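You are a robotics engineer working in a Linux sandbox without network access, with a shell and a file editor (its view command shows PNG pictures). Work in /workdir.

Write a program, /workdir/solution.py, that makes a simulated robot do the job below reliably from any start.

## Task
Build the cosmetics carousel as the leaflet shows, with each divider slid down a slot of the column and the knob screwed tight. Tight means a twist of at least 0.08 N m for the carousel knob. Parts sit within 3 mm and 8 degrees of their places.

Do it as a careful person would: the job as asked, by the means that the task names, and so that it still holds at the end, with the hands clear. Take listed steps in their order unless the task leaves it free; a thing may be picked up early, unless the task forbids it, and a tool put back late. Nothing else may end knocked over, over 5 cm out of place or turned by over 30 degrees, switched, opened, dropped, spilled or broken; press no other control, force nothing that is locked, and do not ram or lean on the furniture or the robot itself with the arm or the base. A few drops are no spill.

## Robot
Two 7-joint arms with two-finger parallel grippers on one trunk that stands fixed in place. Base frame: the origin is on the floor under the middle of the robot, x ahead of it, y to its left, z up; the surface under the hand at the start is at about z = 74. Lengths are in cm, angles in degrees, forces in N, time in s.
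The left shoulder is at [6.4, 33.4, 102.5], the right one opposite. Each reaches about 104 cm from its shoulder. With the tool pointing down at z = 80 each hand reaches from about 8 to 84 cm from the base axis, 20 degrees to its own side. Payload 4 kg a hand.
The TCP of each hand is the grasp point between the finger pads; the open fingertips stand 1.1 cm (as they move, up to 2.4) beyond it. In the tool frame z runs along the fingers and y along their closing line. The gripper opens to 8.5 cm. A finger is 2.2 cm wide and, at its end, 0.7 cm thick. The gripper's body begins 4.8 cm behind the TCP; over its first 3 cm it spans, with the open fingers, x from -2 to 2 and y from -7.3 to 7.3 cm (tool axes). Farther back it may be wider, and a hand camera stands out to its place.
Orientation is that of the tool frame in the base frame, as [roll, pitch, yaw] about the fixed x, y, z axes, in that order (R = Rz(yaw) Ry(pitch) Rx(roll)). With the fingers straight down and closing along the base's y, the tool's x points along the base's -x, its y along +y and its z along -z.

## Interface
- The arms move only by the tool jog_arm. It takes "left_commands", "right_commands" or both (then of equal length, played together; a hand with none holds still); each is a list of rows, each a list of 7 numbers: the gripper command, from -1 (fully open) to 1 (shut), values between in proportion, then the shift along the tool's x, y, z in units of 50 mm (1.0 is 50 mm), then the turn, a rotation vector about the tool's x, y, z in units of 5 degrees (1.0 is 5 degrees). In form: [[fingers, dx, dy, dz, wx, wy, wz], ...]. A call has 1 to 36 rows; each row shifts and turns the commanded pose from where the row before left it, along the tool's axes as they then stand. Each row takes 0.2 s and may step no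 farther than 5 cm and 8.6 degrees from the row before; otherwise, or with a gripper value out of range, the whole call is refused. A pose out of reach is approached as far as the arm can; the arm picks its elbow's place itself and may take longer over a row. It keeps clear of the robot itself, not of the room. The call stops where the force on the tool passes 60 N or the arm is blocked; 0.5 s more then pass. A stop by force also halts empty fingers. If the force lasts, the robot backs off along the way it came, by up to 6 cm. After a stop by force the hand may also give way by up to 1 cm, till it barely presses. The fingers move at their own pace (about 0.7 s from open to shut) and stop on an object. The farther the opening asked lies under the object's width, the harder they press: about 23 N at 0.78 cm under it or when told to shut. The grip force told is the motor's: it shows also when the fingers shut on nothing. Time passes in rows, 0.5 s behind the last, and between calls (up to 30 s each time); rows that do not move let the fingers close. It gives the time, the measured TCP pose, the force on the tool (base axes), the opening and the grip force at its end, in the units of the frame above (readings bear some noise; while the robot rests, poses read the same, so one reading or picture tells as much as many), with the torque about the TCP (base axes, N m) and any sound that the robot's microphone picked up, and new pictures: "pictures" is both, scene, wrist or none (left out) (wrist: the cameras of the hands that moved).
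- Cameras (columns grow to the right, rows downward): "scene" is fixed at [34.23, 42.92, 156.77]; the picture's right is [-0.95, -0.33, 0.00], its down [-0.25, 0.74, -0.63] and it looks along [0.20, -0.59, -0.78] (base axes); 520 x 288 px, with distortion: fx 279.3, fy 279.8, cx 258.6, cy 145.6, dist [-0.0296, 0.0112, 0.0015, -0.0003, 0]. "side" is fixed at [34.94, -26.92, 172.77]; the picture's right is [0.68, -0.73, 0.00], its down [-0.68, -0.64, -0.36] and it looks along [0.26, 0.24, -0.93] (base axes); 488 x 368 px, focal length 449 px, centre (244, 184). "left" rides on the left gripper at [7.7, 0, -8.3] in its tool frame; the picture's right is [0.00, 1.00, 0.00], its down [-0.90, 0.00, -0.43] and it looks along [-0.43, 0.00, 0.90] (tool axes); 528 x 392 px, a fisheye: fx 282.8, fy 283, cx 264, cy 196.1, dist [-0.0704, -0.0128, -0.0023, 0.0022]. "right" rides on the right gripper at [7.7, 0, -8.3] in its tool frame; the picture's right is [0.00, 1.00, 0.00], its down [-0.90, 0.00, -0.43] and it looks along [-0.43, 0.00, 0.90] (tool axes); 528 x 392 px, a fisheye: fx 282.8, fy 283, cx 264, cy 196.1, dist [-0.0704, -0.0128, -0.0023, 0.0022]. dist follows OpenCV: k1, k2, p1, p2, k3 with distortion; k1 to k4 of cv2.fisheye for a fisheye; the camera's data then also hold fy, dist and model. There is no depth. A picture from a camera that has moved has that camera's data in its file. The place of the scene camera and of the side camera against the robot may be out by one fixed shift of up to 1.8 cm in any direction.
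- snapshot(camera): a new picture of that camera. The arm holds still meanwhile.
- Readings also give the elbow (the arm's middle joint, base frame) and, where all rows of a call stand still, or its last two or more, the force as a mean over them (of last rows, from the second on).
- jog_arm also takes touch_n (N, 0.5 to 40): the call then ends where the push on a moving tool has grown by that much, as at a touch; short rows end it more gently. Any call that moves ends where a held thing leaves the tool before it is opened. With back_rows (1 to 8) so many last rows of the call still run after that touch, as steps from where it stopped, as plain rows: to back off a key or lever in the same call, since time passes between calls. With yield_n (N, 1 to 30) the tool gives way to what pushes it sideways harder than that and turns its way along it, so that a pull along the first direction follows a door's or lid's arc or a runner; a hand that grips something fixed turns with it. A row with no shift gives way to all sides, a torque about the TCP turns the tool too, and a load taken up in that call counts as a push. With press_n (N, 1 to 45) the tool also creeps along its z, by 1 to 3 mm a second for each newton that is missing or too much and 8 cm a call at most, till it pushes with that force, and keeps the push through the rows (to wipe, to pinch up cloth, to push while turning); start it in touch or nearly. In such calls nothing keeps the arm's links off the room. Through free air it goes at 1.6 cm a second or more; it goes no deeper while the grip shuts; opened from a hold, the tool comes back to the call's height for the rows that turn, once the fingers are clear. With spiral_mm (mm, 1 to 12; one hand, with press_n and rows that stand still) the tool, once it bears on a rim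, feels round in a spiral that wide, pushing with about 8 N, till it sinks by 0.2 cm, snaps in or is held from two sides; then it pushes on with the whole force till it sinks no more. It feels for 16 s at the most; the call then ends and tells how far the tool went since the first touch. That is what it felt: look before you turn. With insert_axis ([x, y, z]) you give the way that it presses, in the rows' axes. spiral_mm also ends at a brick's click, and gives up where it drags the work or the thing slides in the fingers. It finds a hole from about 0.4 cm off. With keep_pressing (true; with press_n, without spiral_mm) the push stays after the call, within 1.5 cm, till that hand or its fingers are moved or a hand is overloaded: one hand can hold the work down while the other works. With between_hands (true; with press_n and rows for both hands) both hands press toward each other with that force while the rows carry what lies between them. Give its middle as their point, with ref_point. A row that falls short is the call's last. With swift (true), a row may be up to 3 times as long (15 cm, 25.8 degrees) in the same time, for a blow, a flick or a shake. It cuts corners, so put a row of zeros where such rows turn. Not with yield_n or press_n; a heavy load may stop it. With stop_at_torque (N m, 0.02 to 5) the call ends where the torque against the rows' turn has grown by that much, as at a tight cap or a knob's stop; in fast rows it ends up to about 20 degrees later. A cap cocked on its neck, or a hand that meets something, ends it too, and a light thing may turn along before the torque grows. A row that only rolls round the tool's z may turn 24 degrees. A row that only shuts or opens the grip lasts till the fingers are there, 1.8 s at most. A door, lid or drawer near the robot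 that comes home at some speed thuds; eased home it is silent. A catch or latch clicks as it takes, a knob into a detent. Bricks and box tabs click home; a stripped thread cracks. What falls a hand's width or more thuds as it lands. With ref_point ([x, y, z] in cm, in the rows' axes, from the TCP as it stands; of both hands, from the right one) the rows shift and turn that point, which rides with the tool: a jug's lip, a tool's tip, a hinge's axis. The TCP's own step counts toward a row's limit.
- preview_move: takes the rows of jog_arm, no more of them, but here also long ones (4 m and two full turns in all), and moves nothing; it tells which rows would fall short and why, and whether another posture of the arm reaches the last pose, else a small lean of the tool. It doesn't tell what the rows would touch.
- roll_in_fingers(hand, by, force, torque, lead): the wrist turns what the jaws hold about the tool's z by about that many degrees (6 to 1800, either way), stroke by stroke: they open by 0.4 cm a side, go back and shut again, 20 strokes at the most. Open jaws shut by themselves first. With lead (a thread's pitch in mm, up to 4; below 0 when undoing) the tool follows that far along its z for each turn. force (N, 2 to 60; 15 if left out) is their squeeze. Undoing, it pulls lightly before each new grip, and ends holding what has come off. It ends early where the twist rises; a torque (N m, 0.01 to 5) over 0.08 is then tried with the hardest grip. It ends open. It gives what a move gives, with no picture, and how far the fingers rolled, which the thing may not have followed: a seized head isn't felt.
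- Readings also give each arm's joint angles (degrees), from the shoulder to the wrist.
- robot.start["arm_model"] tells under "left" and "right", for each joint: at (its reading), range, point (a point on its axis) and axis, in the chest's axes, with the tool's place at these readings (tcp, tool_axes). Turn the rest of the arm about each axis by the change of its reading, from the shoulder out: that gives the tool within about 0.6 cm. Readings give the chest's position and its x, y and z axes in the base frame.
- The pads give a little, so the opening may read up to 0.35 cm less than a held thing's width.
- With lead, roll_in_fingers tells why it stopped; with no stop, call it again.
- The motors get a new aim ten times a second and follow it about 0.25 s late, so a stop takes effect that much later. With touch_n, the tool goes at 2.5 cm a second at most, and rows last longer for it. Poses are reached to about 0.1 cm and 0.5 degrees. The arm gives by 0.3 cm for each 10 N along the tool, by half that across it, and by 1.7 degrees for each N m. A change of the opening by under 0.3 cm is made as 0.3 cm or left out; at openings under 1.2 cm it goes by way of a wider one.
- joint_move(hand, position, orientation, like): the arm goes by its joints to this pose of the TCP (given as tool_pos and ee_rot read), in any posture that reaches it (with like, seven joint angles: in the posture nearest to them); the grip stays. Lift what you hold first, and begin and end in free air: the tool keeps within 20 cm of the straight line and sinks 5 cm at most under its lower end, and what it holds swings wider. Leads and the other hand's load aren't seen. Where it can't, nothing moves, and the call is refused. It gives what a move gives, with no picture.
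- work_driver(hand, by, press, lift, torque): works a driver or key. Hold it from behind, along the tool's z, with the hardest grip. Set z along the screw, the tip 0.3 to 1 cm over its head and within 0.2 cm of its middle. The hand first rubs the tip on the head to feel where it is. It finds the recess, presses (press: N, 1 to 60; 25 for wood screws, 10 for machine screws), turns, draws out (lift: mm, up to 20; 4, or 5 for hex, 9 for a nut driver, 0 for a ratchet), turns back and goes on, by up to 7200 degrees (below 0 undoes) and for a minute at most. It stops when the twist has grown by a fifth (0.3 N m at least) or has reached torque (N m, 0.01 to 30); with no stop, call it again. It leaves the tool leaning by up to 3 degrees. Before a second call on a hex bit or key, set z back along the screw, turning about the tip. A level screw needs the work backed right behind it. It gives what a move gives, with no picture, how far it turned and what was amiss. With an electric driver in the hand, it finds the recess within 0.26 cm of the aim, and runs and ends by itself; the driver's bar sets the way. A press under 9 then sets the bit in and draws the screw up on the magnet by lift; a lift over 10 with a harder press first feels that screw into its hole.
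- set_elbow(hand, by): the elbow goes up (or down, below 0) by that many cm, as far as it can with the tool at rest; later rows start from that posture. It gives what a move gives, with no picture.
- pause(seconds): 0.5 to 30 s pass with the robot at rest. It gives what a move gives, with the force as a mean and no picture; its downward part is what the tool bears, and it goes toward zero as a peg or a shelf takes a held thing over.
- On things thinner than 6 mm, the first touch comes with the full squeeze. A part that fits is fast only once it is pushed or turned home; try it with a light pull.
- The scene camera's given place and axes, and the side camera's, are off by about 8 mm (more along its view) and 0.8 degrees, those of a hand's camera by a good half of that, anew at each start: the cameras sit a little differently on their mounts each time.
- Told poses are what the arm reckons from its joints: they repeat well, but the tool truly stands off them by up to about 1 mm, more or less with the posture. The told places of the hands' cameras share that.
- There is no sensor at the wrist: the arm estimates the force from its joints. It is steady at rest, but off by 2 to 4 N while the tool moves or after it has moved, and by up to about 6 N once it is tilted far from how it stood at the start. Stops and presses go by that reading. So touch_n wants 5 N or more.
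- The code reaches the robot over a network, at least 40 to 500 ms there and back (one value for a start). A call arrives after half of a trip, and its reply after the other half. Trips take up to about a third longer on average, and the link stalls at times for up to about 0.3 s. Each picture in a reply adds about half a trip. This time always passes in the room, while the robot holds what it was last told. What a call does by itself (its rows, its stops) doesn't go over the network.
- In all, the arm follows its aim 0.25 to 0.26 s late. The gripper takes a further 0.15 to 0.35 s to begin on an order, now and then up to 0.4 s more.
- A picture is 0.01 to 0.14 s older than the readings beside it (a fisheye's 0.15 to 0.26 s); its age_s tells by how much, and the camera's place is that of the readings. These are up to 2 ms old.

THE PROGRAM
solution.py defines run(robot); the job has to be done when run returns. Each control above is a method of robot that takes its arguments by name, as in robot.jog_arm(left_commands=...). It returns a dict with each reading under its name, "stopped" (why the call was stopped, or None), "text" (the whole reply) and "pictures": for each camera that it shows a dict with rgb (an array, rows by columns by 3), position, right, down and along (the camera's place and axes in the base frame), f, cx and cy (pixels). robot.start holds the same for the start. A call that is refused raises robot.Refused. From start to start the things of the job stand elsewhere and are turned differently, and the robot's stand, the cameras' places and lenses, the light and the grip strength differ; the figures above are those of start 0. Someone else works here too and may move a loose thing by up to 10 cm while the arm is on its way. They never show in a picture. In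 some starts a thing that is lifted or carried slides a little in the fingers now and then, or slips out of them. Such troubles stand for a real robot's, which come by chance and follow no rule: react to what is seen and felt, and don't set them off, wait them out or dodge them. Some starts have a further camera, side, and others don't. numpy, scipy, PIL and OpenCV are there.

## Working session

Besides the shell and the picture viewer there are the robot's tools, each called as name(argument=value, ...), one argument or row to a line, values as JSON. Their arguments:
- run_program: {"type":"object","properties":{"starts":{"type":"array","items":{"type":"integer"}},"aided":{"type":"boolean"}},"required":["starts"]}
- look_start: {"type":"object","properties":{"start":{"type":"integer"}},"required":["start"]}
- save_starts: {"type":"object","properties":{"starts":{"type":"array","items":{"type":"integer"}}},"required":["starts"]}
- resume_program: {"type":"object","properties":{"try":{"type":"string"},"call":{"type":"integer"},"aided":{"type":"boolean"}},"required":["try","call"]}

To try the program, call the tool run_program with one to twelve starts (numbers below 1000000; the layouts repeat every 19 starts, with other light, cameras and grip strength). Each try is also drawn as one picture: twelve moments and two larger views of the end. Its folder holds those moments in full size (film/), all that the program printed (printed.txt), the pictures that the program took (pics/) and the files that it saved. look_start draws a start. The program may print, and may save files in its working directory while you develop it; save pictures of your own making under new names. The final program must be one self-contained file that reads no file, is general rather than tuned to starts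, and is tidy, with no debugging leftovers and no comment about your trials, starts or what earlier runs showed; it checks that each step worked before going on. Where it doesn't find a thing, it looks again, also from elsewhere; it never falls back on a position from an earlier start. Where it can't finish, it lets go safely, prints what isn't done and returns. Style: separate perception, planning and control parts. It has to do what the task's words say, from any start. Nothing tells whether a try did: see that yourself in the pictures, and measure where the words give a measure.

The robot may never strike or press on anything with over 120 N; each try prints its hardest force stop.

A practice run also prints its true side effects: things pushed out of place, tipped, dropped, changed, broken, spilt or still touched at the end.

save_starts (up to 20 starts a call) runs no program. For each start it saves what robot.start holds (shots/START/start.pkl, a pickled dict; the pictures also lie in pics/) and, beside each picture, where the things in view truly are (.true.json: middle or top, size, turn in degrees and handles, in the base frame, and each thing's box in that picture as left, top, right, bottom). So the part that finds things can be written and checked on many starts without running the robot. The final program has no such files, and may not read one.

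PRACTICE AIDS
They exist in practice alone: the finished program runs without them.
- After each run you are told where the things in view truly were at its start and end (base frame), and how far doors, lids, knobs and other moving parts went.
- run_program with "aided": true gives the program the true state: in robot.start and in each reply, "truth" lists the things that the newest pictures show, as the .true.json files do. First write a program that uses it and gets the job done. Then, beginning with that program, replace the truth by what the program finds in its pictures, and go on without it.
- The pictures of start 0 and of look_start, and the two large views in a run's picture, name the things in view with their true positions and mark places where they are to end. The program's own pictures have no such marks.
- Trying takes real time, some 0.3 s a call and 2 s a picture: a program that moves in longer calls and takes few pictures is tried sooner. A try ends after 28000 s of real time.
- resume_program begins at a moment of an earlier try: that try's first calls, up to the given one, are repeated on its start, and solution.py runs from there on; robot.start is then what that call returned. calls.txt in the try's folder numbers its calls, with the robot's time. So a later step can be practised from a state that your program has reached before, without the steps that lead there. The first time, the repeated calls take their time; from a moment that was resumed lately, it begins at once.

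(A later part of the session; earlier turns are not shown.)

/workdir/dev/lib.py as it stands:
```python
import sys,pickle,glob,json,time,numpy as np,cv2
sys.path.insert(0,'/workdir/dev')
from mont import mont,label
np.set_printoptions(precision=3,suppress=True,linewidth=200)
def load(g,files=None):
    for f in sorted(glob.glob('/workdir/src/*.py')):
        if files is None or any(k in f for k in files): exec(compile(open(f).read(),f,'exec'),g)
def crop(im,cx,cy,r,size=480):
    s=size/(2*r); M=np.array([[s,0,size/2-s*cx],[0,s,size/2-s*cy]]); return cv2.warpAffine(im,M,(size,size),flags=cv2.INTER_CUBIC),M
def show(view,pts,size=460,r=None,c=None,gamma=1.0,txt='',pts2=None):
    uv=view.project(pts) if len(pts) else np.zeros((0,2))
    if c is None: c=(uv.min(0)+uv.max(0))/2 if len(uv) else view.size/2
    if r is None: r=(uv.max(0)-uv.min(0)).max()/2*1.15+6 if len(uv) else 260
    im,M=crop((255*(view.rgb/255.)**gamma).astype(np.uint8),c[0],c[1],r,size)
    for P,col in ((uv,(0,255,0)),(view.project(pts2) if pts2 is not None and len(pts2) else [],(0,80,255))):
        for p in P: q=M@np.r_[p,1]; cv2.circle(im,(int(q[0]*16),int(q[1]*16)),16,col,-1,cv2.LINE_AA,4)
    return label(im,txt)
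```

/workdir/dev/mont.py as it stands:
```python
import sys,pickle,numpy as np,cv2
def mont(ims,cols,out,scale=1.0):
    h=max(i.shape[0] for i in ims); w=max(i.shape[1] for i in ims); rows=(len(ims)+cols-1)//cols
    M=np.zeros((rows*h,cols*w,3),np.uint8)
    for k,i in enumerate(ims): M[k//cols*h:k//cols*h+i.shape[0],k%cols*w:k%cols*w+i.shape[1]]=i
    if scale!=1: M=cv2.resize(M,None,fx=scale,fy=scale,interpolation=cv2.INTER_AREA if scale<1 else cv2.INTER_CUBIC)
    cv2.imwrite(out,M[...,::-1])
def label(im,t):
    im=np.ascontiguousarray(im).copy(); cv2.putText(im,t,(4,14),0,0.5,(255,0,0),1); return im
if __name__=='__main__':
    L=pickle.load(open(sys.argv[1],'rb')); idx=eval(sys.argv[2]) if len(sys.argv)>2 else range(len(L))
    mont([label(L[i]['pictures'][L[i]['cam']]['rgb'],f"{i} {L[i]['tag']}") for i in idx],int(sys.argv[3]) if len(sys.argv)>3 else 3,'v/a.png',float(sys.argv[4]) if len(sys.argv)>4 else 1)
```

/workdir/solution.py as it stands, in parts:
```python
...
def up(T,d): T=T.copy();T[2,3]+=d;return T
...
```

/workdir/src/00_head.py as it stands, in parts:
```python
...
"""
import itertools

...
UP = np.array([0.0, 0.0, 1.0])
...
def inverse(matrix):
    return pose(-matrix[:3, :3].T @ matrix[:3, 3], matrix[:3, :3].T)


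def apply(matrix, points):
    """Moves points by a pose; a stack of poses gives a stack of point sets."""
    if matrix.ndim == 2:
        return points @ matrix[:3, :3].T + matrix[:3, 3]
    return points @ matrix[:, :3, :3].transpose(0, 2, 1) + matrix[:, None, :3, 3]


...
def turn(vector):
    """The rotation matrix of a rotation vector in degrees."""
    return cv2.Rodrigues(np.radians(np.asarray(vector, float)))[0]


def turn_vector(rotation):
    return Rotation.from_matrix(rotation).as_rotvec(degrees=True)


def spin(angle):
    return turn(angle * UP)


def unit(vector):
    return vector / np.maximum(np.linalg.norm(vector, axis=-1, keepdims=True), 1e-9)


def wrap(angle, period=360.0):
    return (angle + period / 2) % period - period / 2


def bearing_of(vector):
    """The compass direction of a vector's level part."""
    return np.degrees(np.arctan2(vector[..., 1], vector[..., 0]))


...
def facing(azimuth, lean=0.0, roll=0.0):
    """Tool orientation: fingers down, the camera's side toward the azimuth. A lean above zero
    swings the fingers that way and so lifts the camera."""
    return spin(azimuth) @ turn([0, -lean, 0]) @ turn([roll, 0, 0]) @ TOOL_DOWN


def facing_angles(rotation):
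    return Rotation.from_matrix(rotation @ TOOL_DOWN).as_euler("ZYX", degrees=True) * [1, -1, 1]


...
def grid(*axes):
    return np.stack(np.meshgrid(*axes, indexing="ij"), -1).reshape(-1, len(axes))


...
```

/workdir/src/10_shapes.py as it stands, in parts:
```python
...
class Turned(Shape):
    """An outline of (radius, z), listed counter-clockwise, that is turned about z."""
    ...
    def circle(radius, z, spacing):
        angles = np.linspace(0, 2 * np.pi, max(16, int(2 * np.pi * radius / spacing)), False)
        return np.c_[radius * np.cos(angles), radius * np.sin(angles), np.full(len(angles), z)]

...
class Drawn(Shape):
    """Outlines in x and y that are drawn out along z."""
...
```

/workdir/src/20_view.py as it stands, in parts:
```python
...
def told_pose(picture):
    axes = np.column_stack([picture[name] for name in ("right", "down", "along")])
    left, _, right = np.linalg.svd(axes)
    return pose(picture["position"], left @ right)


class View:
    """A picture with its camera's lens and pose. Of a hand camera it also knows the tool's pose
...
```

View /workdir/v/a.png

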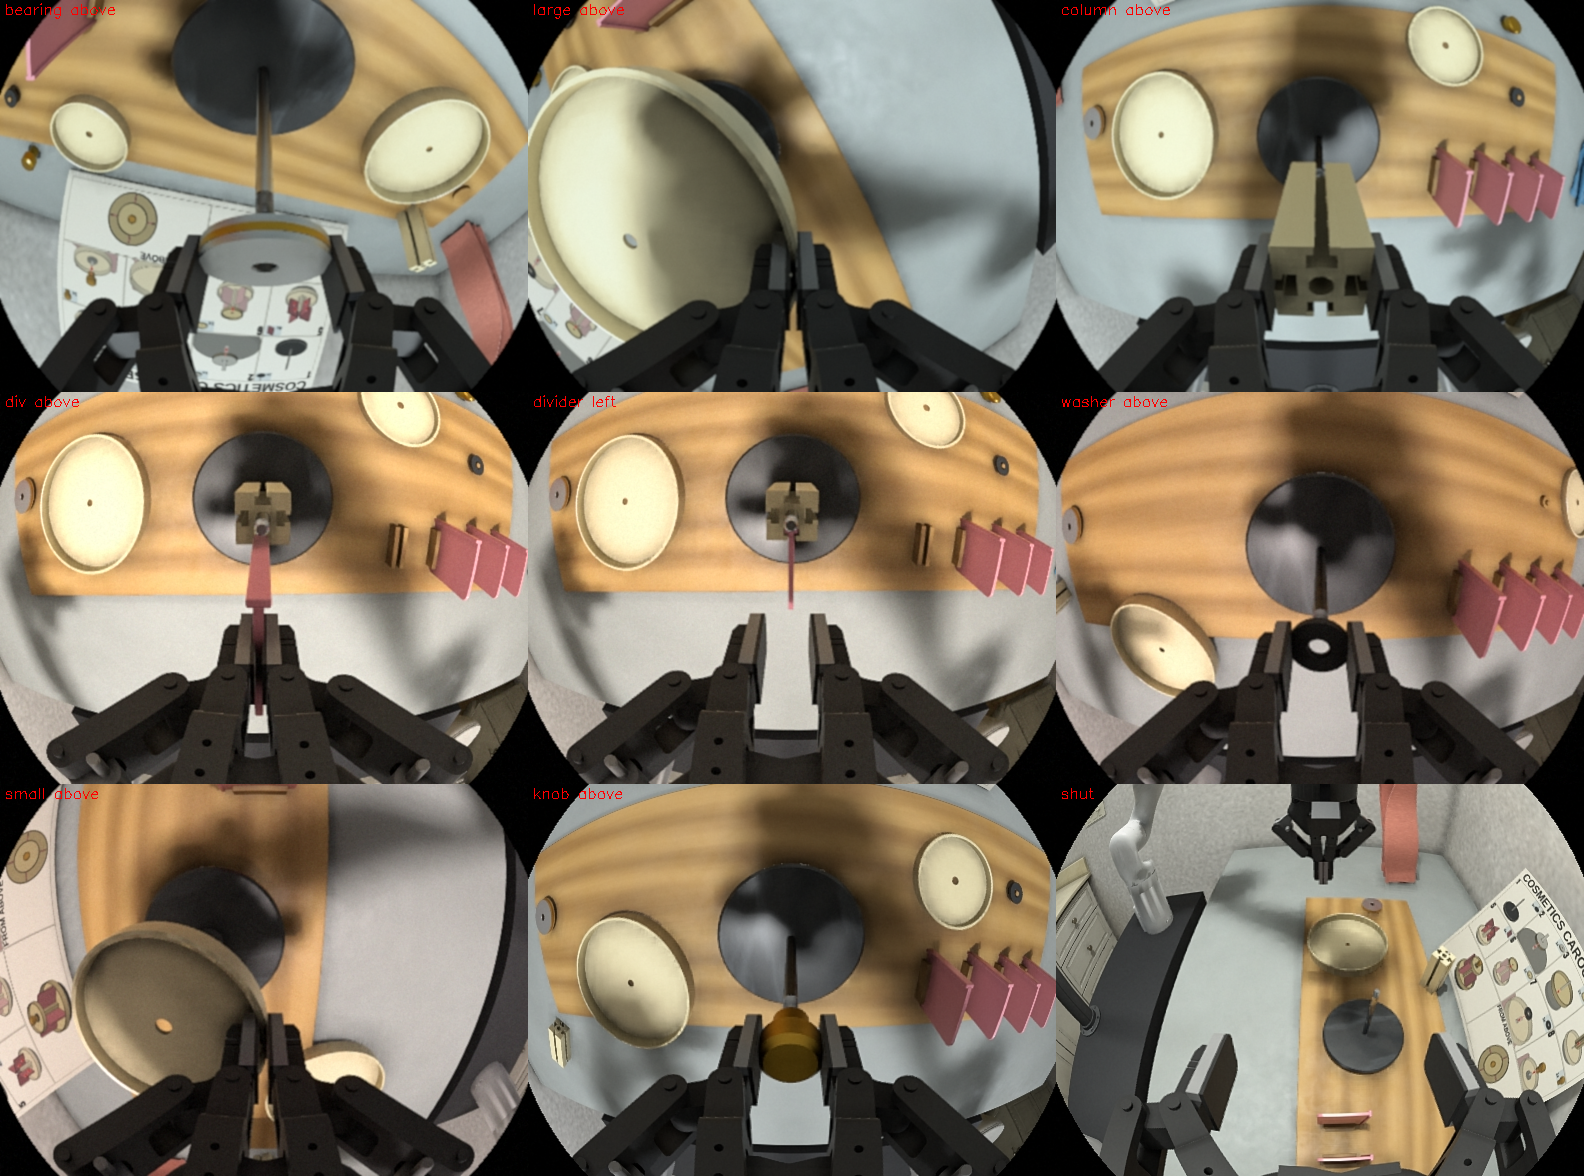

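```bash
cd /workdir && cat > src/12_models.py <<'E'
def dish(radius, height):
    low, high, floor, inner = -height / 2, height / 2, 0.4 - height / 2, radius - 0.3
    return Turned([(BORE, low), (radius, low), (radius, high), (inner, high), (inner, floor),
                   (BORE, floor)], "cream", 0.5)


def ring(radius, height, colour, spacing):
    low, high = -height / 2, height / 2
    return Turned([(BORE, low), (radius, low), (radius, high), (BORE, high)], colour, spacing)


def slab(length, width, height, colour, spacing):
    corners = np.array([(-1, -1), (1, -1), (1, 1), (-1, 1)]) * (length / 2, width / 2)
    return Drawn([corners], height, colour, spacing, 0.1)


def slotted_outline():
    slot = [(1.8, -1.8), (1.8, -0.28), (1.45, -0.28), (1.45, -0.55), (0.9, -0.55), (0.9, 0.55),
            (1.45, 0.55), (1.45, 0.28), (1.8, 0.28)]
    return [spin(angle)[:2, :2] @ corner for angle in (0, 90, 180, 270) for corner in slot]


BORE = 0.47
FOOT = Turned([(0, -7), (7, -7), (7, -5.7), (6.7, -5.4), (0.4, -5.4), (0.4, 7), (0, 7)], "dark", 0.5)
BEARING = ring(2.5, 0.9, "steel", 0.25)
LARGE_DISH = dish(8.4, 2.2)
COLUMN = Drawn([slotted_outline(), Turned.circle(BORE, 0, 0.2)[:, :2]], 9.0, "cream", 0.4)
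DIVIDER = Drawn([[(-3.4, -0.2), (3.1, -0.2), (3.1, -0.45), (3.4, -0.45), (3.4, 0.45), (3.1, 0.45),
                  (3.1, 0.2), (-3.4, 0.2)]], 8.9, "pink", 0.4)
SMALL_DISH = dish(5.15, 1.5)
WASHER = ring(1.3, 0.4, "dark", 0.2)
KNOB = Turned([(0.4, -1.5), (0.9, -1.5), (0.9, -0.1), (1.4, 0.05), (1.4, 1.25), (1.15, 1.5),
               (0, 1.5), (0, 0), (0.4, 0)], "gold", 0.15)
BOARD = slab(27, 78, 0.9, "wood", 1.5)
HOLDER = slab(5.4, 2.4, 1.9, "wood", 1.0)
LEAFLET = Drawn([[(-9.65, -13.25), (9.65, -13.25), (0, 13.25)]], 42, "paper", 1.5, 0.1)

OPEN = 8.5
TOOL_LENGTH = 31.0
# Straight stretches of one open finger's outline, as pairs of ends in the tool frame.
FINGER_OUTLINE = np.array([
    (1.042, -4.942, 0.768, 1.018, -4.393, 0.791), (0.704, -4.263, 1.040, -0.904, -4.264, 0.992),
    (-1.061, -4.263, 0.853, -1.076, -4.262, -2.137), (0.728, -5.553, -1.906, 0.704, -5.563, 0.149),
    (0.775, -6.628, -3.453, 0.749, -6.097, -3.237), (1.223, -7.058, -6.261, 1.219, -7.306, -4.375),
    (1.698, -3.130, -4.749, 1.724, -2.271, -5.757), (1.747, -3.354, -6.272, 1.722, -3.903, -5.632),
    (1.069, -1.130, -4.932, 1.039, -0.643, -4.940), (1.057, -0.408, -5.034, 1.045, -0.017, -5.126),
    (-1.024, -6.109, -4.077, -1.142, -6.019, -5.302), (1.236, -7.106, -3.642, 1.238, -6.685, -3.526),
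]).reshape(-1, 2, 3)


def finger_tip(width):
    """How far the finger tips stand beyond the TCP at an opening."""
    return float(np.sqrt(5.706 ** 2 - (width / 2 - 0.5) ** 2) - 3.25)


def block(x, y, z):
    """A box, as a pose and half sizes, from its ranges along the three axes."""
    ranges = np.array([x, y, z], float)
    return pose(ranges.mean(1)), np.abs(ranges[:, 1] - ranges[:, 0]) / 2


def link(a, b, half_x):
    """The box of a finger link between two pivots in the tool's y and z."""
    way = b - a
    frame = pose([0, *(a + b) / 2], turn([bearing_of(way), 0, 0]))
    return frame, np.array([half_x, np.linalg.norm(way) / 2 + 0.45, 0.58])


def gripper_boxes(width):
    """The boxes of the fingers and the palm at an opening; pads and finger backs come first."""
    tip, gap = finger_tip(width), width / 2
    swing = 0.58 - np.arcsin((gap - 0.55) / 5.76)
    ends, links = [], []
    for side in (np.array([1, 1]), np.array([-1, 1])):
        knuckle, heel = side * (gap + 0.77, tip - 4.45), side * (gap + 2.57, tip - 5.1)
        crank = side * (3.06 + 3.17 * np.cos(swing), 3.17 * np.sin(swing) - 8.36)
        ends += [block((-1.1, 1.1), side[0] * np.array([gap, gap + 0.72]), (tip - 3.75, tip)),
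                 block((-0.8, 0.8), side[0] * np.array([gap + 0.7, gap + 1.35]), (tip - 4.4, tip - 0.75))]
        links += [link(side * (1.32, -7.76), knuckle, 1.8), link(knuckle, heel, 0.9),
                  link(crank, heel, 1.35), link(side * (3.06, -8.36), crank, 1.35)]
    return ends + links + [block((-2, 2), (-2.5, 2.5), (-7.8, -4.8))]


def box_skin(box, spacing):
    frame, half = box
    cells = grid(*(np.linspace(-h, h, int(np.ceil(2 * h / spacing)) + 1) for h in half))
    return apply(frame, cells[np.any(np.abs(cells) > half - 1e-6, axis=1)])


@functools.lru_cache(maxsize=None)
def hand_skin(width):
    """Points all over the hand, its camera and the wrist, and the room that each is to keep."""
    boxes = gripper_boxes(width)
    boxes += [block((-3.2, 3.2), (-3.8, 3.8), (-10, -7.8)), block((-5.5, -3), (-1.7, 1.7), (-12, -8)),
              block((6.2, 10), (-1.7, 1.7), (-11.6, -7.8)), block((3, 7), (-1.2, 1.2), (-12, -10)),
              block((4, 8.3), (-4.7, 4.7), (-21, -13.5))]
    fingers = np.vstack([box_skin(box, 0.6) for box in boxes[:4]])
    body = np.vstack([box_skin(box, 1.3) for box in boxes[4:]]
                     + [Turned.circle(3.9, z, 1.2) for z in (-10, -11.3, -12.6)]
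                     + [Turned.circle(5.0, z, 2.0) for z in np.arange(-36.0, -13.0, 2.0)])
    return np.vstack([fingers, body]), np.r_[np.full(len(fingers), 0.1), 0.3 - 0.04 * body[:, 2]]


E
sed -i 's/^import itertools/import functools\nimport itertools/' src/00_head.py
cat > src/30_reach.py <<'E'
# ==================================================================================================
# Planning
# ==================================================================================================


class Reach:
    """What one arm can do, reckoned with its elbow up."""

    def __init__(self, side, start):
        joints = np.array(start["arm_model"][side]["point"], float)
        chest = pose(start["chest position"], np.array(start["chest axes"], float).T)
        self.shoulder = apply(chest, joints[1])
        self.upper, self.fore = (np.linalg.norm(joints[i + 2] - joints[i]) for i in (1, 3))

    def to_wrist(self, tool):
        return tool[..., :3, 3] - TOOL_LENGTH * tool[..., :3, 2] - self.shoulder

    def azimuth(self, tool):
        return bearing_of(self.to_wrist(tool))

    def posture(self, tool):
        """For tool poses: the reach that is left, and the wrist's bend and twist in degrees."""
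        way = self.to_wrist(tool)
        length = np.linalg.norm(way, axis=-1)
        cosine = (self.fore ** 2 + length ** 2 - self.upper ** 2) / (2 * self.fore * length)
        slope = np.arcsin(way[..., 2] / length) - np.arccos(np.clip(cosine, -1, 1))
        forearm = unit(way * [1, 1, 0]) * np.cos(slope)[..., None] + UP * np.sin(slope)[..., None]
        x, y, z = (np.sum(forearm * tool[..., :3, axis], -1) for axis in range(3))
        return self.upper + self.fore - length, np.degrees(np.arccos(z)), np.degrees(np.arctan2(y, x))

    def strain(self, tool):
        """A cost for tool poses that grows toward the arm's limits and is infinite beyond them."""
        spare, bend, twist = self.posture(tool)
        cost = (np.maximum(5 - spare, 0) ** 2 / 4 + np.maximum(bend - 90, 0) ** 2 / 100
                + np.maximum(30 - bend, 0) ** 2 / 100 + (twist / 130) ** 4)
        within = (spare > 1.0) & (spare < 45) & (bend < 110) & (np.abs(twist) < 158)
        return np.where(within, cost, np.inf)

    def sweep(self, start, azimuth, waypoints, step, turn_step=8.0):
        """The tool poses, one for each row, that lead through the waypoints, easing at each. The
        hand turns the way that keeps its twist in range; azimuth is that of the start, unwrapped."""
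        poses, place, angles = [], start[:3, 3], np.r_[azimuth, facing_angles(start[:3, :3])[1:]]
        for waypoint in waypoints:
            goal = facing_angles(waypoint[:3, :3])
            near = angles[0] if abs(wrap(goal[0] - angles[0])) < 12 else self.azimuth(waypoint)
            goal[0] = near + wrap(goal[0] - near)
            shift, change = waypoint[:3, 3] - place, goal - angles
            rows = max(np.linalg.norm(shift) / step, (np.hypot(*change[:2]) + abs(change[2])) / turn_step)
            shares = np.ones(int(rows) + (2 if rows > 1 else 1))
            shares[[0, -1]] = 0.5
            for share in np.cumsum(shares) / shares.sum():
                poses.append(pose(place + share * shift, facing(*(angles + share * change))))
            place, angles = waypoint[:3, 3], goal
        return poses


E
cat > src/40_control.py <<'E'
# ==================================================================================================
# Control
# ==================================================================================================


class Trouble(Exception):
    """A step didn't go as planned; it may be tried again."""


class Link:
    """The robot, and its latest readings."""

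    def __init__(self, robot):
        self.robot, self.readings = robot, robot.start

    def call(self, control, **arguments):
        """Runs a control and returns why it was stopped, or None."""
        try:
            self.readings = getattr(self.robot, control)(**arguments)
        except self.robot.Refused as refusal:
            raise Trouble(f"{control} was refused: {refusal}") from refusal
        return self.readings["stopped"]

    def jog(self, rows, **options):
        """Plays the rows of one or both hands, given by side, in calls of the allowed length."""
        count = max(map(len, rows.values()))
        rows = {side: some + [some[-1][:1] + [0.0] * 6] * (count - len(some)) for side, some in rows.items()}
        for first in range(0, count, 36):
            commands = {f"{side}_commands": some[first:first + 36] for side, some in rows.items()}
            stopped = self.call("jog_arm", **commands, **options)
            if stopped:
                return stopped
        return None


class Arm:
    """One arm with its gripper and its camera."""

    def __init__(self, link, side):
        self.link, self.side = link, side
        self.reach = Reach(side, link.readings)
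        self.opening = OPEN
        self.camera = Camera(link.readings["pictures"][side], self.pose)

    def reading(self, name):
        return self.link.readings[f"{self.side}_{name}"]

    @property
    def pose(self):
        rotation = Rotation.from_euler("xyz", self.reading("ee_rot"), degrees=True)
        return pose(self.reading("tool_pos"), rotation.as_matrix())

    @property
    def width(self):
        return float(np.clip(self.reading("grip_width"), 0, OPEN))

    @property
    def azimuth(self):
        """The hand's azimuth, unwrapped by the last joint's angle."""
        twist = self.reading("joint angles")[6] * (-1 if self.side == "left" else 1)
        rough = self.reach.azimuth(self.pose) + twist
        return rough + wrap(facing_angles(self.pose[:3, :3])[0] - rough)

    def sweep(self, waypoints, step=4.5, turn_step=8.0):
        return self.reach.sweep(self.pose, self.azimuth, waypoints, step, turn_step)

    def rows(self, poses):
        fingers, rows = 1 - 2 * self.opening / OPEN, []
        for before, after in zip([self.pose, *poses], poses):
            step = inverse(before) @ after
            rows.append([float(v) for v in (fingers, *step[:3, 3] / 5, *turn_vector(step[:3, :3]) / 5)])
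        return rows

    def move(self, *waypoints, step=4.5, **options):
        return self.link.jog({self.side: self.rows(self.sweep(waypoints, step))}, **options)

    def look(self):
        picture = self.link.robot.snapshot(camera=self.side)["pictures"][self.side]
        return self.camera.view(picture, self.width)


E
cat > src/22_camera.py <<'E'
class Camera:
    """A hand camera. Where it truly sits on the hand is found from the open fingers' outline."""

    def __init__(self, picture, tool):
        self.told_mount = inverse(tool) @ told_pose(picture)
        self.mount = self.told_mount

    def view(self, picture, width):
        tool = told_pose(picture) @ inverse(self.told_mount)
        return View(picture, tool @ self.mount, tool, gripper_boxes(width))


E
cat > dev/r1.py <<'E'
PIXEL_CENTRE=0.0;IMAGE_CIRCLE=272;EDGE_SCALE=6.0;PIXEL_NOISE=1.0
import pickle
def run(robot):
    link=Link(robot); arms=[Arm(link,s) for s in('left','right')]; log=[dict(robot.start)]; out=open('out.txt','w')
    b=[t for t in robot.start['truth'] if 'board' in t['name']][0]['centre']
    for x,ym,dy,z,az,lean in ((42,0,22,101,0,20),(b[0]-3,b[1],29,100,0,22),(b[0],b[1],12,102,0,28)):
        T={a.side:pose([x,ym+s*dy,z],facing(az,lean)) for a,s in zip(arms,(1,-1))}
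        st=link.jog({a.side:a.rows(a.sweep([T[a.side]])) for a in arms})
        for a in arms:
            print(link.readings['t'],st,a.side,(a.pose[:3,3]-T[a.side][:3,3]).round(2),np.round(a.reach.posture(a.pose),1),a.reading('joint angles'),file=out,flush=True)
            r=dict(robot.snapshot(camera=a.side)); r['cam']=a.side; r['tag']='survey'; r['state']={k:v for k,v in link.readings.items() if k!='pictures'}; log.append(r)
    pickle.dump(log,open('log.pkl','wb'))
E
cat src/*.py dev/r1.py > solution.py && python3 -c "
exec(open('solution.py').read())
print(len(hand_skin(3.)[0]))
st=pickle.load(open('shots/0/start.pkl','rb'))
class R: start=st
a=Arm(Link(R),'right'); print(a.reach.posture(a.pose),a.azimuth,np.round(a.rows(a.sweep([pose([42,-22,101],facing(0,20))])),2)[[0,1,-1]])"
```

```text
1510
(np.float64(20.094835151029358), np.float64(78.01224615468104), np.float64(-166.7774713323648)) -180.00000000000003 [[-1.    0.02  0.09  0.02  0.    0.09 -0.78]
 [-1.    0.02  0.18  0.04  0.02  0.17 -1.57]
 [-1.   -0.03 -0.09  0.01  0.26  0.09 -0.74]]
```

run_program(
  starts=[19,20,21,22,23,24,25,26,27,28,29,30],
  aided=true,
)

```text
start 19: the program ran to its end; ended at 9 s after 9 calls; force stops 0; side effects: none; picture: runs/006_start19/film.png
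truly, at the start (base frame, cm): thrust bearing middle [64.5, 24.5, 75.9], turned 90.0 degrees; large carousel dish middle [60.5, 10.5, 76.0], turned 90.0 degrees; slotted column middle [41.8, -4.6, 75.8], turned 22.0 degrees; pink divider middle [54.6, -25.0, 79.3], turned -180.0 degrees; pink divider middle [54.6, -31.0, 79.3], turned -180.0 degrees; pink divider middle [54.6, -37.0, 79.3], turned -180.0 degrees; pink divider middle [54.6, -43.0, 79.3], turned -180.0 degrees; small carousel dish middle [67.5, -27.5, 75.6], turned 90.0 degrees; carousel washer middle [66.5, -37.5, 75.9], turned 90.0 degrees; carousel knob middle [72.0, -18.0, 76.4], turned 110.0 degrees; carousel foot middle [59.0, -10.0, 81.9], turned 90.0 degrees; carousel parts board middle [61.5, -10.0, 75.3], turned -90.0 degrees; carousel leaflet middle [87.4, -8.8, 87.3], turned -91.0 degrees
truly, at the end (base frame, cm): thrust bearing middle [64.5, 24.5, 75.9], turned 90.0 degrees; large carousel dish middle [60.5, 10.5, 76.0], turned 90.0 degrees; slotted column middle [41.8, -4.6, 75.8], turned 22.0 degrees; pink divider middle [54.6, -25.0, 79.3], turned -180.0 degrees; pink divider middle [54.6, -31.0, 79.3], turned -180.0 degrees; pink divider middle [54.6, -37.0, 79.3], turned -180.0 degrees; pink divider middle [54.6, -43.0, 79.3], turned -180.0 degrees; small carousel dish middle [67.5, -27.5, 75.6], turned 90.0 degrees; carousel washer middle [66.5, -37.5, 75.9], turned 90.0 degrees; carousel knob middle [72.0, -18.0, 76.4], turned 110.0 degrees; carousel foot middle [59.0, -10.0, 81.9], turned 90.0 degrees; carousel parts board middle [61.5, -10.0, 75.3], turned -90.0 degrees; carousel leaflet middle [87.4, -8.8, 87.3], turned -91.0 degrees

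start 20: the program ran to its end; ended at 10 s after 9 calls; force stops 0; side effects: none; picture: runs/006_start20/film.png
truly, at the start (base frame, cm): thrust bearing middle [69.5, 39.5, 75.9], turned 90.0 degrees; large carousel dish middle [65.5, 25.5, 76.0], turned 90.0 degrees; slotted column middle [62.5, 37.0, 79.4], turned -2.0 degrees; pink divider middle [59.6, -10.0, 79.3], turned -180.0 degrees; pink divider middle [59.6, -16.0, 79.3], turned -180.0 degrees; pink divider middle [59.6, -22.0, 79.3], turned -180.0 degrees; pink divider middle [59.6, -28.0, 79.3], turned -180.0 degrees; small carousel dish middle [72.5, -12.5, 75.6], turned 90.0 degrees; carousel washer middle [71.5, -22.5, 75.9], turned 90.0 degrees; carousel knob middle [48.0, -36.9, 75.5], turned 111.0 degrees; carousel foot middle [64.0, 5.0, 81.9], turned 90.0 degrees; carousel parts board middle [66.5, 5.0, 75.3], turned -90.0 degrees
truly, at the end (base frame, cm): thrust bearing middle [69.5, 39.5, 75.9], turned 90.0 degrees; large carousel dish middle [65.5, 25.5, 76.0], turned 90.0 degrees; slotted column middle [62.5, 37.0, 79.4], turned -2.0 degrees; pink divider middle [59.6, -10.0, 79.3], turned -180.0 degrees; pink divider middle [59.6, -16.0, 79.3], turned -180.0 degrees; pink divider middle [59.6, -22.0, 79.3], turned -180.0 degrees; pink divider middle [59.6, -28.0, 79.3], turned -180.0 degrees; small carousel dish middle [72.5, -12.5, 75.6], turned 90.0 degrees; carousel washer middle [71.5, -22.5, 75.9], turned 90.0 degrees; carousel knob middle [48.0, -36.9, 75.5], turned 111.0 degrees; carousel foot middle [64.0, 5.0, 81.9], turned 90.0 degrees; carousel parts board middle [66.5, 5.0, 75.3], turned -90.0 degrees; carousel leaflet middle [91.8, 4.2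, 87.3], turned -89.0 degrees

start 21: the program ran to its end; ended at 10 s after 9 calls; force stops 0; side effects: none; picture: runs/006_start21/film.png
truly, at the start (base frame, cm): thrust bearing middle [69.5, 34.5, 75.9], turned 90.0 degrees; large carousel dish middle [65.5, 20.5, 76.0], turned 90.0 degrees; slotted column middle [77.4, 28.0, 79.4], turned 161.0 degrees; pink divider middle [59.6, -15.0, 79.3], turned 180.0 degrees; pink divider middle [59.6, -21.0, 79.3], turned 180.0 degrees; pink divider middle [59.6, -27.0, 79.3], turned 180.0 degrees; pink divider middle [59.6, -33.0, 79.3], turned 180.0 degrees; small carousel dish middle [72.5, -17.5, 75.6], turned 90.0 degrees; carousel washer middle [71.5, -27.5, 75.9], turned 90.0 degrees; carousel knob middle [55.9, -42.9, 75.5], turned 175.0 degrees; carousel foot middle [64.0, 0.0, 81.9], turned 90.0 degrees; carousel parts board middle [66.5, 0.0, 75.3], turned -90.0 degrees
truly, at the end (base frame, cm): thrust bearing middle [69.5, 34.5, 75.9], turned 90.0 degrees; large carousel dish middle [65.5, 20.5, 76.0], turned 90.0 degrees; slotted column middle [77.4, 28.0, 79.4], turned 161.0 degrees; pink divider middle [59.6, -15.0, 79.3], turned 180.0 degrees; pink divider middle [59.6, -21.0, 79.3], turned 180.0 degrees; pink divider middle [59.6, -27.0, 79.3], turned 180.0 degrees; pink divider middle [59.6, -33.0, 79.3], turned 180.0 degrees; small carousel dish middle [72.5, -17.5, 75.6], turned 90.0 degrees; carousel washer middle [71.5, -27.5, 75.9], turned 90.0 degrees; carousel knob middle [55.9, -42.9, 75.5], turned 175.0 degrees; carousel foot middle [64.0, 0.0, 81.9], turned 90.0 degrees; carousel parts board middle [66.5, 0.0, 75.3], turned -90.0 degrees; carousel leaflet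 middle [94.0, 0.9, 87.3], turned -92.0 degrees

start 22: the program ran to its end; ended at 9 s after 9 calls; force stops 0; side effects: none; picture: runs/006_start22/film.png
truly, at the start (base frame, cm): thrust bearing middle [64.5, 34.5, 75.9], turned 90.0 degrees; large carousel dish middle [60.5, 20.5, 76.0], turned 90.0 degrees; slotted column middle [72.4, 29.1, 79.4], turned -15.0 degrees; pink divider middle [54.6, -15.0, 79.3], turned -180.0 degrees; pink divider middle [54.6, -21.0, 79.3], turned -180.0 degrees; pink divider middle [54.6, -27.0, 79.3], turned -180.0 degrees; pink divider middle [54.6, -33.0, 79.3], turned -180.0 degrees; small carousel dish middle [71.2, -15.3, 75.6], turned 74.0 degrees; carousel washer middle [66.5, -27.5, 75.9], turned 90.0 degrees; carousel knob middle [77.6, -26.9, 75.5], turned -119.0 degrees; carousel foot middle [59.0, 0.0, 81.9], turned 90.0 degrees; carousel parts board middle [61.5, 0.0, 75.3], turned -90.0 degrees
truly, at the end (base frame, cm): thrust bearing middle [64.5, 34.5, 75.9], turned 90.0 degrees; large carousel dish middle [60.5, 20.5, 76.0], turned 90.0 degrees; slotted column middle [72.4, 29.1, 79.4], turned -15.0 degrees; pink divider middle [54.6, -15.0, 79.3], turned -180.0 degrees; pink divider middle [54.6, -21.0, 79.3], turned -180.0 degrees; pink divider middle [54.6, -27.0, 79.3], turned -180.0 degrees; pink divider middle [54.6, -33.0, 79.3], turned -180.0 degrees; small carousel dish middle [71.2, -15.3, 75.6], turned 74.0 degrees; carousel washer middle [66.5, -27.5, 75.9], turned 90.0 degrees; carousel knob middle [77.6, -26.9, 75.5], turned -119.0 degrees; carousel foot middle [59.0, 0.0, 81.9], turned 90.0 degrees; carousel parts board middle [61.5, 0.0, 75.3], turned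 -90.0 degrees; carousel leaflet middle [89.2, 0.9, 87.3], turned -90.0 degrees

start 23: the program ran to its end; ended at 15 s after 9 calls; force stops 0; side effects: none; picture: runs/006_start23/film.png
truly, at the start (base frame, cm): thrust bearing middle [64.5, 39.5, 75.9], turned 90.0 degrees; large carousel dish middle [55.6, 23.9, 76.0], turned -89.0 degrees; slotted column middle [49.5, 40.6, 79.4], turned 146.0 degrees; pink divider middle [54.6, -10.0, 79.3], turned -180.0 degrees; pink divider middle [54.6, -16.0, 79.3], turned -180.0 degrees; pink divider middle [54.6, -22.0, 79.3], turned -180.0 degrees; pink divider middle [54.6, -28.0, 79.3], turned -180.0 degrees; small carousel dish middle [71.5, -11.2, 75.6], turned 168.0 degrees; carousel washer middle [66.5, -22.5, 75.9], turned 90.0 degrees; carousel knob middle [48.7, -3.7, 76.4], turned 154.0 degrees; carousel foot middle [59.0, 5.0, 81.9], turned 90.0 degrees; carousel parts board middle [61.5, 5.0, 75.3], turned -90.0 degrees
truly, at the end (base frame, cm): thrust bearing middle [64.5, 39.5, 75.9], turned 90.0 degrees; large carousel dish middle [55.6, 23.9, 76.0], turned -89.0 degrees; slotted column middle [49.5, 40.6, 79.4], turned 146.0 degrees; pink divider middle [54.6, -10.0, 79.3], turned -180.0 degrees; pink divider middle [54.6, -16.0, 79.3], turned -180.0 degrees; pink divider middle [54.6, -22.0, 79.3], turned -180.0 degrees; pink divider middle [54.6, -28.0, 79.3], turned -180.0 degrees; small carousel dish middle [71.5, -11.2, 75.6], turned 168.0 degrees; carousel washer middle [66.5, -22.5, 75.9], turned 90.0 degrees; carousel knob middle [48.7, -3.7, 76.4], turned 154.0 degrees; carousel foot middle [59.0, 5.0, 81.9], turned 90.0 degrees; carousel parts board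 middle [61.5, 5.0, 75.3], turned -90.0 degrees; carousel leaflet middle [88.5, 5.0, 87.3], turned -90.0 degrees

start 24: the program ran to its end; ended at 14 s after 9 calls; force stops 0; side effects: none; picture: runs/006_start24/film.png
truly, at the start (base frame, cm): thrust bearing middle [64.5, 34.5, 75.9], turned 90.0 degrees; large carousel dish middle [48.2, 43.4, 75.7], turned 116.0 degrees; slotted column middle [73.0, 24.7, 79.4], turned 36.0 degrees; pink divider middle [54.6, -15.0, 79.3], turned -180.0 degrees; pink divider middle [54.6, -21.0, 79.3], turned -180.0 degrees; pink divider middle [54.6, -27.0, 79.3], turned -180.0 degrees; pink divider middle [54.6, -33.0, 79.3], turned -180.0 degrees; small carousel dish middle [72.6, -38.8, 75.6], turned -1.0 degrees; carousel washer middle [66.5, -27.5, 75.9], turned 90.0 degrees; carousel knob middle [40.5, -33.5, 75.4], turned 32.0 degrees; carousel foot middle [59.0, 0.0, 81.9], turned 90.0 degrees; carousel parts board middle [61.5, 0.0, 75.3], turned -90.0 degrees; carousel leaflet middle [88.2, 0.6, 87.3], turned -94.0 degrees
truly, at the end (base frame, cm): thrust bearing middle [64.5, 34.5, 75.9], turned 90.0 degrees; large carousel dish middle [48.2, 43.4, 75.7], turned 116.0 degrees; slotted column middle [73.0, 24.7, 79.4], turned 36.0 degrees; pink divider middle [54.6, -15.0, 79.3], turned -180.0 degrees; pink divider middle [54.6, -21.0, 79.3], turned -180.0 degrees; pink divider middle [54.6, -27.0, 79.3], turned -180.0 degrees; pink divider middle [54.6, -33.0, 79.3], turned -180.0 degrees; small carousel dish middle [72.6, -38.8, 75.6], turned -1.0 degrees; carousel washer middle [66.5, -27.5, 75.9], turned 90.0 degrees; carousel knob middle [40.5, -33.5, 75.4], turned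 32.0 degrees; carousel foot middle [59.0, 0.0, 81.9], turned 90.0 degrees; carousel parts board middle [61.5, 0.0, 75.3], turned -90.0 degrees; carousel leaflet middle [88.2, 0.6, 87.3], turned -94.0 degrees

start 25: the program ran to its end; ended at 10 s after 9 calls; force stops 0; side effects: none; picture: runs/006_start25/film.png
truly, at the start (base frame, cm): thrust bearing middle [74.5, 34.5, 75.9], turned 90.0 degrees; large carousel dish middle [60.6, 19.3, 76.0], turned 109.0 degrees; slotted column middle [54.9, 37.6, 78.5], turned -20.0 degrees; pink divider middle [64.6, -15.0, 79.3], turned -180.0 degrees; pink divider middle [64.6, -21.0, 79.3], turned -180.0 degrees; pink divider middle [64.6, -27.0, 79.3], turned -180.0 degrees; pink divider middle [64.6, -33.0, 79.3], turned -180.0 degrees; small carousel dish middle [77.5, -17.5, 75.6], turned 90.0 degrees; carousel washer middle [76.5, -27.5, 75.9], turned 90.0 degrees; carousel knob middle [61.5, -38.6, 76.4], turned -67.0 degrees; carousel foot middle [69.0, 0.0, 81.9], turned 90.0 degrees; carousel parts board middle [71.5, 0.0, 75.3], turned -90.0 degrees
truly, at the end (base frame, cm): thrust bearing middle [74.5, 34.5, 75.9], turned 90.0 degrees; large carousel dish middle [60.6, 19.3, 76.0], turned 109.0 degrees; slotted column middle [54.9, 37.6, 78.5], turned -20.0 degrees; pink divider middle [64.6, -15.0, 79.3], turned -180.0 degrees; pink divider middle [64.6, -21.0, 79.3], turned -180.0 degrees; pink divider middle [64.6, -27.0, 79.3], turned -180.0 degrees; pink divider middle [64.6, -33.0, 79.3], turned -180.0 degrees; small carousel dish middle [77.5, -17.5, 75.6], turned 90.0 degrees; carousel washer middle [76.5, -27.5, 75.9], turned 90.0 degrees; carousel knob middle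 [61.5, -38.6, 76.4], turned -67.0 degrees; carousel foot middle [69.0, 0.0, 81.9], turned 90.0 degrees; carousel parts board middle [71.5, 0.0, 75.3], turned -90.0 degrees; carousel leaflet middle [99.4, -1.2, 87.3], turned -89.0 degrees

start 26: the program ran to its end; ended at 11 s after 9 calls; force stops 0; side effects: none; picture: runs/006_start26/film.png
truly, at the start (base frame, cm): thrust bearing middle [64.5, 34.5, 75.9], turned 90.0 degrees; large carousel dish middle [53.9, 19.1, 76.0], turned -70.0 degrees; slotted column middle [41.6, 42.2, 75.8], turned 148.0 degrees; pink divider middle [54.6, -15.0, 79.3], turned 180.0 degrees; pink divider middle [54.6, -21.0, 79.3], turned 180.0 degrees; pink divider middle [54.6, -27.0, 79.3], turned 180.0 degrees; pink divider middle [54.6, -33.0, 79.3], turned 180.0 degrees; small carousel dish middle [65.9, -17.2, 75.6], turned -168.0 degrees; carousel washer middle [66.5, -27.5, 75.9], turned 90.0 degrees; carousel knob middle [52.7, -45.6, 75.5], turned -27.0 degrees; carousel foot middle [59.0, 0.0, 81.9], turned 90.0 degrees; carousel parts board middle [61.5, 0.0, 75.3], turned -90.0 degrees
truly, at the end (base frame, cm): thrust bearing middle [64.5, 34.5, 75.9], turned 90.0 degrees; large carousel dish middle [53.9, 19.1, 76.0], turned -70.0 degrees; slotted column middle [41.6, 42.2, 75.8], turned 148.0 degrees; pink divider middle [54.6, -15.0, 79.3], turned 180.0 degrees; pink divider middle [54.6, -21.0, 79.3], turned 180.0 degrees; pink divider middle [54.6, -27.0, 79.3], turned 180.0 degrees; pink divider middle [54.6, -33.0, 79.3], turned 180.0 degrees; small carousel dish middle [65.9, -17.2, 75.6], turned -168.0 degrees; carousel washer middle [66.5, -27.5, 75.9], turned 90.0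 degrees; carousel knob middle [52.7, -45.6, 75.5], turned -27.0 degrees; carousel foot middle [59.0, 0.0, 81.9], turned 90.0 degrees; carousel parts board middle [61.5, 0.0, 75.3], turned -90.0 degrees; carousel leaflet middle [89.3, -3.2, 87.3], turned -90.0 degrees

start 27: the program ran to its end; ended at 10 s after 9 calls; force stops 0; side effects: none; picture: runs/006_start27/film.png
truly, at the start (base frame, cm): thrust bearing middle [69.5, 39.5, 75.9], turned 90.0 degrees; large carousel dish middle [51.3, 42.6, 75.9], turned -74.0 degrees; slotted column middle [48.8, 17.4, 78.5], turned -129.0 degrees; pink divider middle [59.6, -10.0, 79.3], turned -180.0 degrees; pink divider middle [59.6, -16.0, 79.3], turned -180.0 degrees; pink divider middle [59.6, -22.0, 79.3], turned -180.0 degrees; pink divider middle [59.6, -28.0, 79.3], turned -180.0 degrees; small carousel dish middle [79.8, -26.4, 75.6], turned 86.0 degrees; carousel washer middle [71.5, -22.5, 75.9], turned 90.0 degrees; carousel knob middle [65.1, -32.3, 76.4], turned -81.0 degrees; carousel foot middle [64.0, 5.0, 81.9], turned 90.0 degrees; carousel parts board middle [66.5, 5.0, 75.3], turned -90.0 degrees
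truly, at the end (base frame, cm): thrust bearing middle [69.5, 39.5, 75.9], turned 90.0 degrees; large carousel dish middle [51.3, 42.6, 75.9], turned -74.0 degrees; slotted column middle [48.8, 17.4, 78.5], turned -129.0 degrees; pink divider middle [59.6, -10.0, 79.3], turned -180.0 degrees; pink divider middle [59.6, -16.0, 79.3], turned -180.0 degrees; pink divider middle [59.6, -22.0, 79.3], turned -180.0 degrees; pink divider middle [59.6, -28.0, 79.3], turned -180.0 degrees; small carousel dish middle [79.8, -26.4, 75.6], turned 86.0 degrees; carousel washer middle [71.5, -22.5, 75.9], turned 90.0 degrees; carousel knob middle [65.1, -32.3, 76.4], turned -81.0 degrees; carousel foot middle [64.0, 5.0, 81.9], turned 90.0 degrees; carousel parts board middle [66.5, 5.0, 75.3], turned -90.0 degrees; carousel leaflet middle [93.4, 2.1, 87.3], turned -91.0 degrees

start 28: the program crashed; ended at 0 s after 0 calls; force stops 0; side effects: none; picture: runs/006_start28/film.png
truly, at the start (base frame, cm): thrust bearing middle [74.5, 24.5, 75.9], turned 90.0 degrees; large carousel dish middle [60.8, 8.6, 76.0], turned -85.0 degrees; slotted column middle [60.8, 26.3, 79.4], turned 63.0 degrees; pink divider middle [64.6, -25.0, 79.3], turned -180.0 degrees; pink divider middle [64.6, -31.0, 79.3], turned -180.0 degrees; pink divider middle [64.6, -37.0, 79.3], turned -180.0 degrees; pink divider middle [64.6, -43.0, 79.3], turned -180.0 degrees; small carousel dish middle [77.5, -27.5, 75.6], turned 90.0 degrees; carousel washer middle [76.5, -37.5, 75.9], turned 90.0 degrees; carousel knob middle [51.1, -46.6, 75.5], turned 89.0 degrees; carousel foot middle [69.0, -10.0, 81.9], turned 90.0 degrees
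truly, at the end (base frame, cm): thrust bearing middle [74.5, 24.5, 75.9], turned 90.0 degrees; large carousel dish middle [60.8, 8.6, 76.0], turned -85.0 degrees; slotted column middle [60.8, 26.3, 79.4], turned 63.0 degrees; pink divider middle [64.6, -25.0, 79.3], turned -180.0 degrees; pink divider middle [64.6, -31.0, 79.3], turned -180.0 degrees; pink divider middle [64.6, -37.0, 79.3], turned -180.0 degrees; pink divider middle [64.6, -43.0, 79.3], turned -180.0 degrees; small carousel dish middle [77.5, -27.5, 75.6], turned 90.0 degrees; carousel washer middle [76.5, -37.5, 75.9], turned 90.0 degrees; carousel knob middle [51.1, -46.6, 75.5], turned 89.0 degrees; carousel foot middle [69.0, -10.0, 81.9], turned 90.0 degrees
Traceback (most recent call last):
  File "solution.py", line 732, in run
    b=[t for t in robot.start['truth'] if 'board' in t['name']][0]['centre']
      ~~~~~~~~~~~~~~~~~~~~~~~~~~~~~~~~~~~~~~~~~~~~~~~~~~~~~~~~~^^^
IndexError: list index out of range

start 29: the program ran to its end; ended at 13 s after 9 calls; force stops 0; side effects: none; picture: runs/006_start29/film.png
truly, at the start (base frame, cm): thrust bearing middle [64.5, 24.5, 75.9], turned 90.0 degrees; large carousel dish middle [48.8, 22.9, 76.0], turned -123.0 degrees; slotted column middle [78.3, 9.5, 78.6], turned 90.0 degrees; pink divider middle [54.6, -25.0, 79.3], turned -180.0 degrees; pink divider middle [54.6, -31.0, 79.3], turned -180.0 degrees; pink divider middle [54.6, -37.0, 79.3], turned -180.0 degrees; pink divider middle [54.6, -43.0, 79.3], turned -180.0 degrees; small carousel dish middle [56.5, -52.2, 75.3], turned -122.0 degrees; carousel washer middle [66.5, -37.5, 75.9], turned 90.0 degrees; carousel knob middle [74.5, -19.4, 76.4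], turned -19.0 degrees; carousel foot middle [59.0, -10.0, 81.9], turned 90.0 degrees; carousel parts board middle [61.5, -10.0, 75.3], turned -90.0 degrees
truly, at the end (base frame, cm): thrust bearing middle [64.5, 24.5, 75.9], turned 90.0 degrees; large carousel dish middle [48.8, 22.9, 76.0], turned -123.0 degrees; slotted column middle [78.3, 9.5, 78.6], turned 90.0 degrees; pink divider middle [54.6, -25.0, 79.3], turned -180.0 degrees; pink divider middle [54.6, -31.0, 79.3], turned -180.0 degrees; pink divider middle [54.6, -37.0, 79.3], turned -180.0 degrees; pink divider middle [54.6, -43.0, 79.3], turned -180.0 degrees; small carousel dish middle [56.5, -52.2, 75.3], turned -122.0 degrees; carousel washer middle [66.5, -37.5, 75.9], turned 90.0 degrees; carousel knob middle [74.5, -19.4, 76.4], turned -19.0 degrees; carousel foot middle [59.0, -10.0, 81.9], turned 90.0 degrees; carousel parts board middle [61.5, -10.0, 75.3], turned -90.0 degrees; carousel leaflet middle [88.5, -10.0, 87.3], turned -90.0 degrees

start 30: the program ran to its end; ended at 10 s after 9 calls; force stops 0; side effects: none; picture: runs/006_start30/film.png
truly, at the start (base frame, cm): thrust bearing middle [69.5, 39.5, 75.9], turned 90.0 degrees; large carousel dish middle [65.5, 25.5, 76.0], turned 90.0 degrees; slotted column middle [48.5, 22.3, 78.5], turned -154.0 degrees; pink divider middle [59.6, -10.0, 79.3], turned -180.0 degrees; pink divider middle [59.6, -16.0, 79.3], turned -180.0 degrees; pink divider middle [59.6, -22.0, 79.3], turned -180.0 degrees; pink divider middle [59.6, -28.0, 79.3], turned -180.0 degrees; small carousel dish middle [81.2, -27.8, 75.5], turned 6.0 degrees; carousel washer middle [71.5, -22.5, 75.9], turned 90.0 degrees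; carousel knob middle [78.9, -1.9, 76.4], turned 56.0 degrees; carousel foot middle [64.0, 5.0, 81.9], turned 90.0 degrees; carousel parts board middle [66.5, 5.0, 75.3], turned -90.0 degrees
truly, at the end (base frame, cm): thrust bearing middle [69.5, 39.5, 75.9], turned 90.0 degrees; large carousel dish middle [65.5, 25.5, 76.0], turned 90.0 degrees; slotted column middle [48.5, 22.3, 78.5], turned -154.0 degrees; pink divider middle [59.6, -10.0, 79.3], turned -180.0 degrees; pink divider middle [59.6, -16.0, 79.3], turned -180.0 degrees; pink divider middle [59.6, -22.0, 79.3], turned -180.0 degrees; pink divider middle [59.6, -28.0, 79.3], turned -180.0 degrees; small carousel dish middle [81.2, -27.8, 75.5], turned 6.0 degrees; carousel washer middle [71.5, -22.5, 75.9], turned 90.0 degrees; carousel knob middle [78.9, -1.9, 76.4], turned 56.0 degrees; carousel foot middle [64.0, 5.0, 81.9], turned 90.0 degrees; carousel parts board middle [66.5, 5.0, 75.3], turned -90.0 degrees; carousel leaflet middle [94.8, 2.5, 87.3], turned -90.0 degrees
```

```bash
cd /workdir && cat runs/006_start19/out.txt runs/006_start25/out.txt && sed -i "s/    b=\[t for t in robot.start\['truth'\] if 'board' in t\['name'\]\]\[0\]\['centre'\]/    b=np.array([t for t in robot.start['truth'] if 'foot' in t['name']][0]['centre'])+[2.5,0,0]/" dev/r1.py && cat src/*.py dev/r1.py > solution.py && python3 - <<'E'
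import sys;sys.path.insert(0,'dev')
from lib import *
L=pickle.load(open('runs/006_start29/log.pkl','rb'))
mont([r['pictures'][r['cam']]['rgb'] for r in (L[1],L[3],L[5],L[2],L[4],L[6])],3,'v/a.png')
E
```

```text
5.5 None left [ 0.01 -0.09  0.02] [34.4 44.8 31.9] [22.3, -0.3, -1.1, 117.8, 11.3, 44.4, -30.3]
5.5 None right [-0.05  0.   -0.04] [ 34.9  44.6 -30.3] [104.0, 26.9, 110.6, 119.5, -33.7, 53.5, 20.6]
7.6 None left [ 0.    0.06 -0.05] [22.8 45.2 25.3] [19.1, 20.6, 0.7, 94.2, 9.1, 44.9, -23.9]
7.6 None right [ 0.1  -0.06 -0.02] [24.7 42.7 11.9] [37.1, 29.7, 69.1, 98.9, -45.4, 56.0, 46.2]
9.3 None left [ 0.01 -0.05 -0.14] [15.3 52.4 48.2] [39.7, 30.7, 4.4, 76.7, 18.2, 51.3, -45.3]
9.3 None right [-0.02  0.11 -0.05] [ 23.8  38.6 -22.9] [62.7, 34.0, 76.0, 97.1, -45.6, 50.0, 24.8]
5.5 None left [ 0.09 -0.04  0.07] [34.1 45.  31.4] [-11.5, 0.8, -34.8, 116.6, 11.8, 44.7, -30.3]
5.5 None right [-0.06  0.01  0.  ] [ 34.   45.1 -30.8] [-22.8, 1.3, -46.1, 116.4, 12.2, 45.0, -30.6]
8.0 None left [-0.05  0.   -0.15] [15.9 49.8  5.8] [-11.1, 33.2, -26.4, 77.6, 22.0, 51.8, -19.2]
8.0 None right [0.05 0.01 0.03] [15.8 49.7 -6.2] [-17.5, 35.9, -39.1, 77.3, 32.7, 54.5, -26.5]
10.1 None left [ 0.05 -0.01  0.03] [11.9 51.5 29.4] [12.4, 37.3, -19.4, 67.3, 29.4, 53.9, -38.2]
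10.1 None right [0.02 0.   0.03] [ 11.8  51.7 -28.6] [5.9, 39.7, -33.1, 66.8, 40.1, 57.5, -44.0]
```

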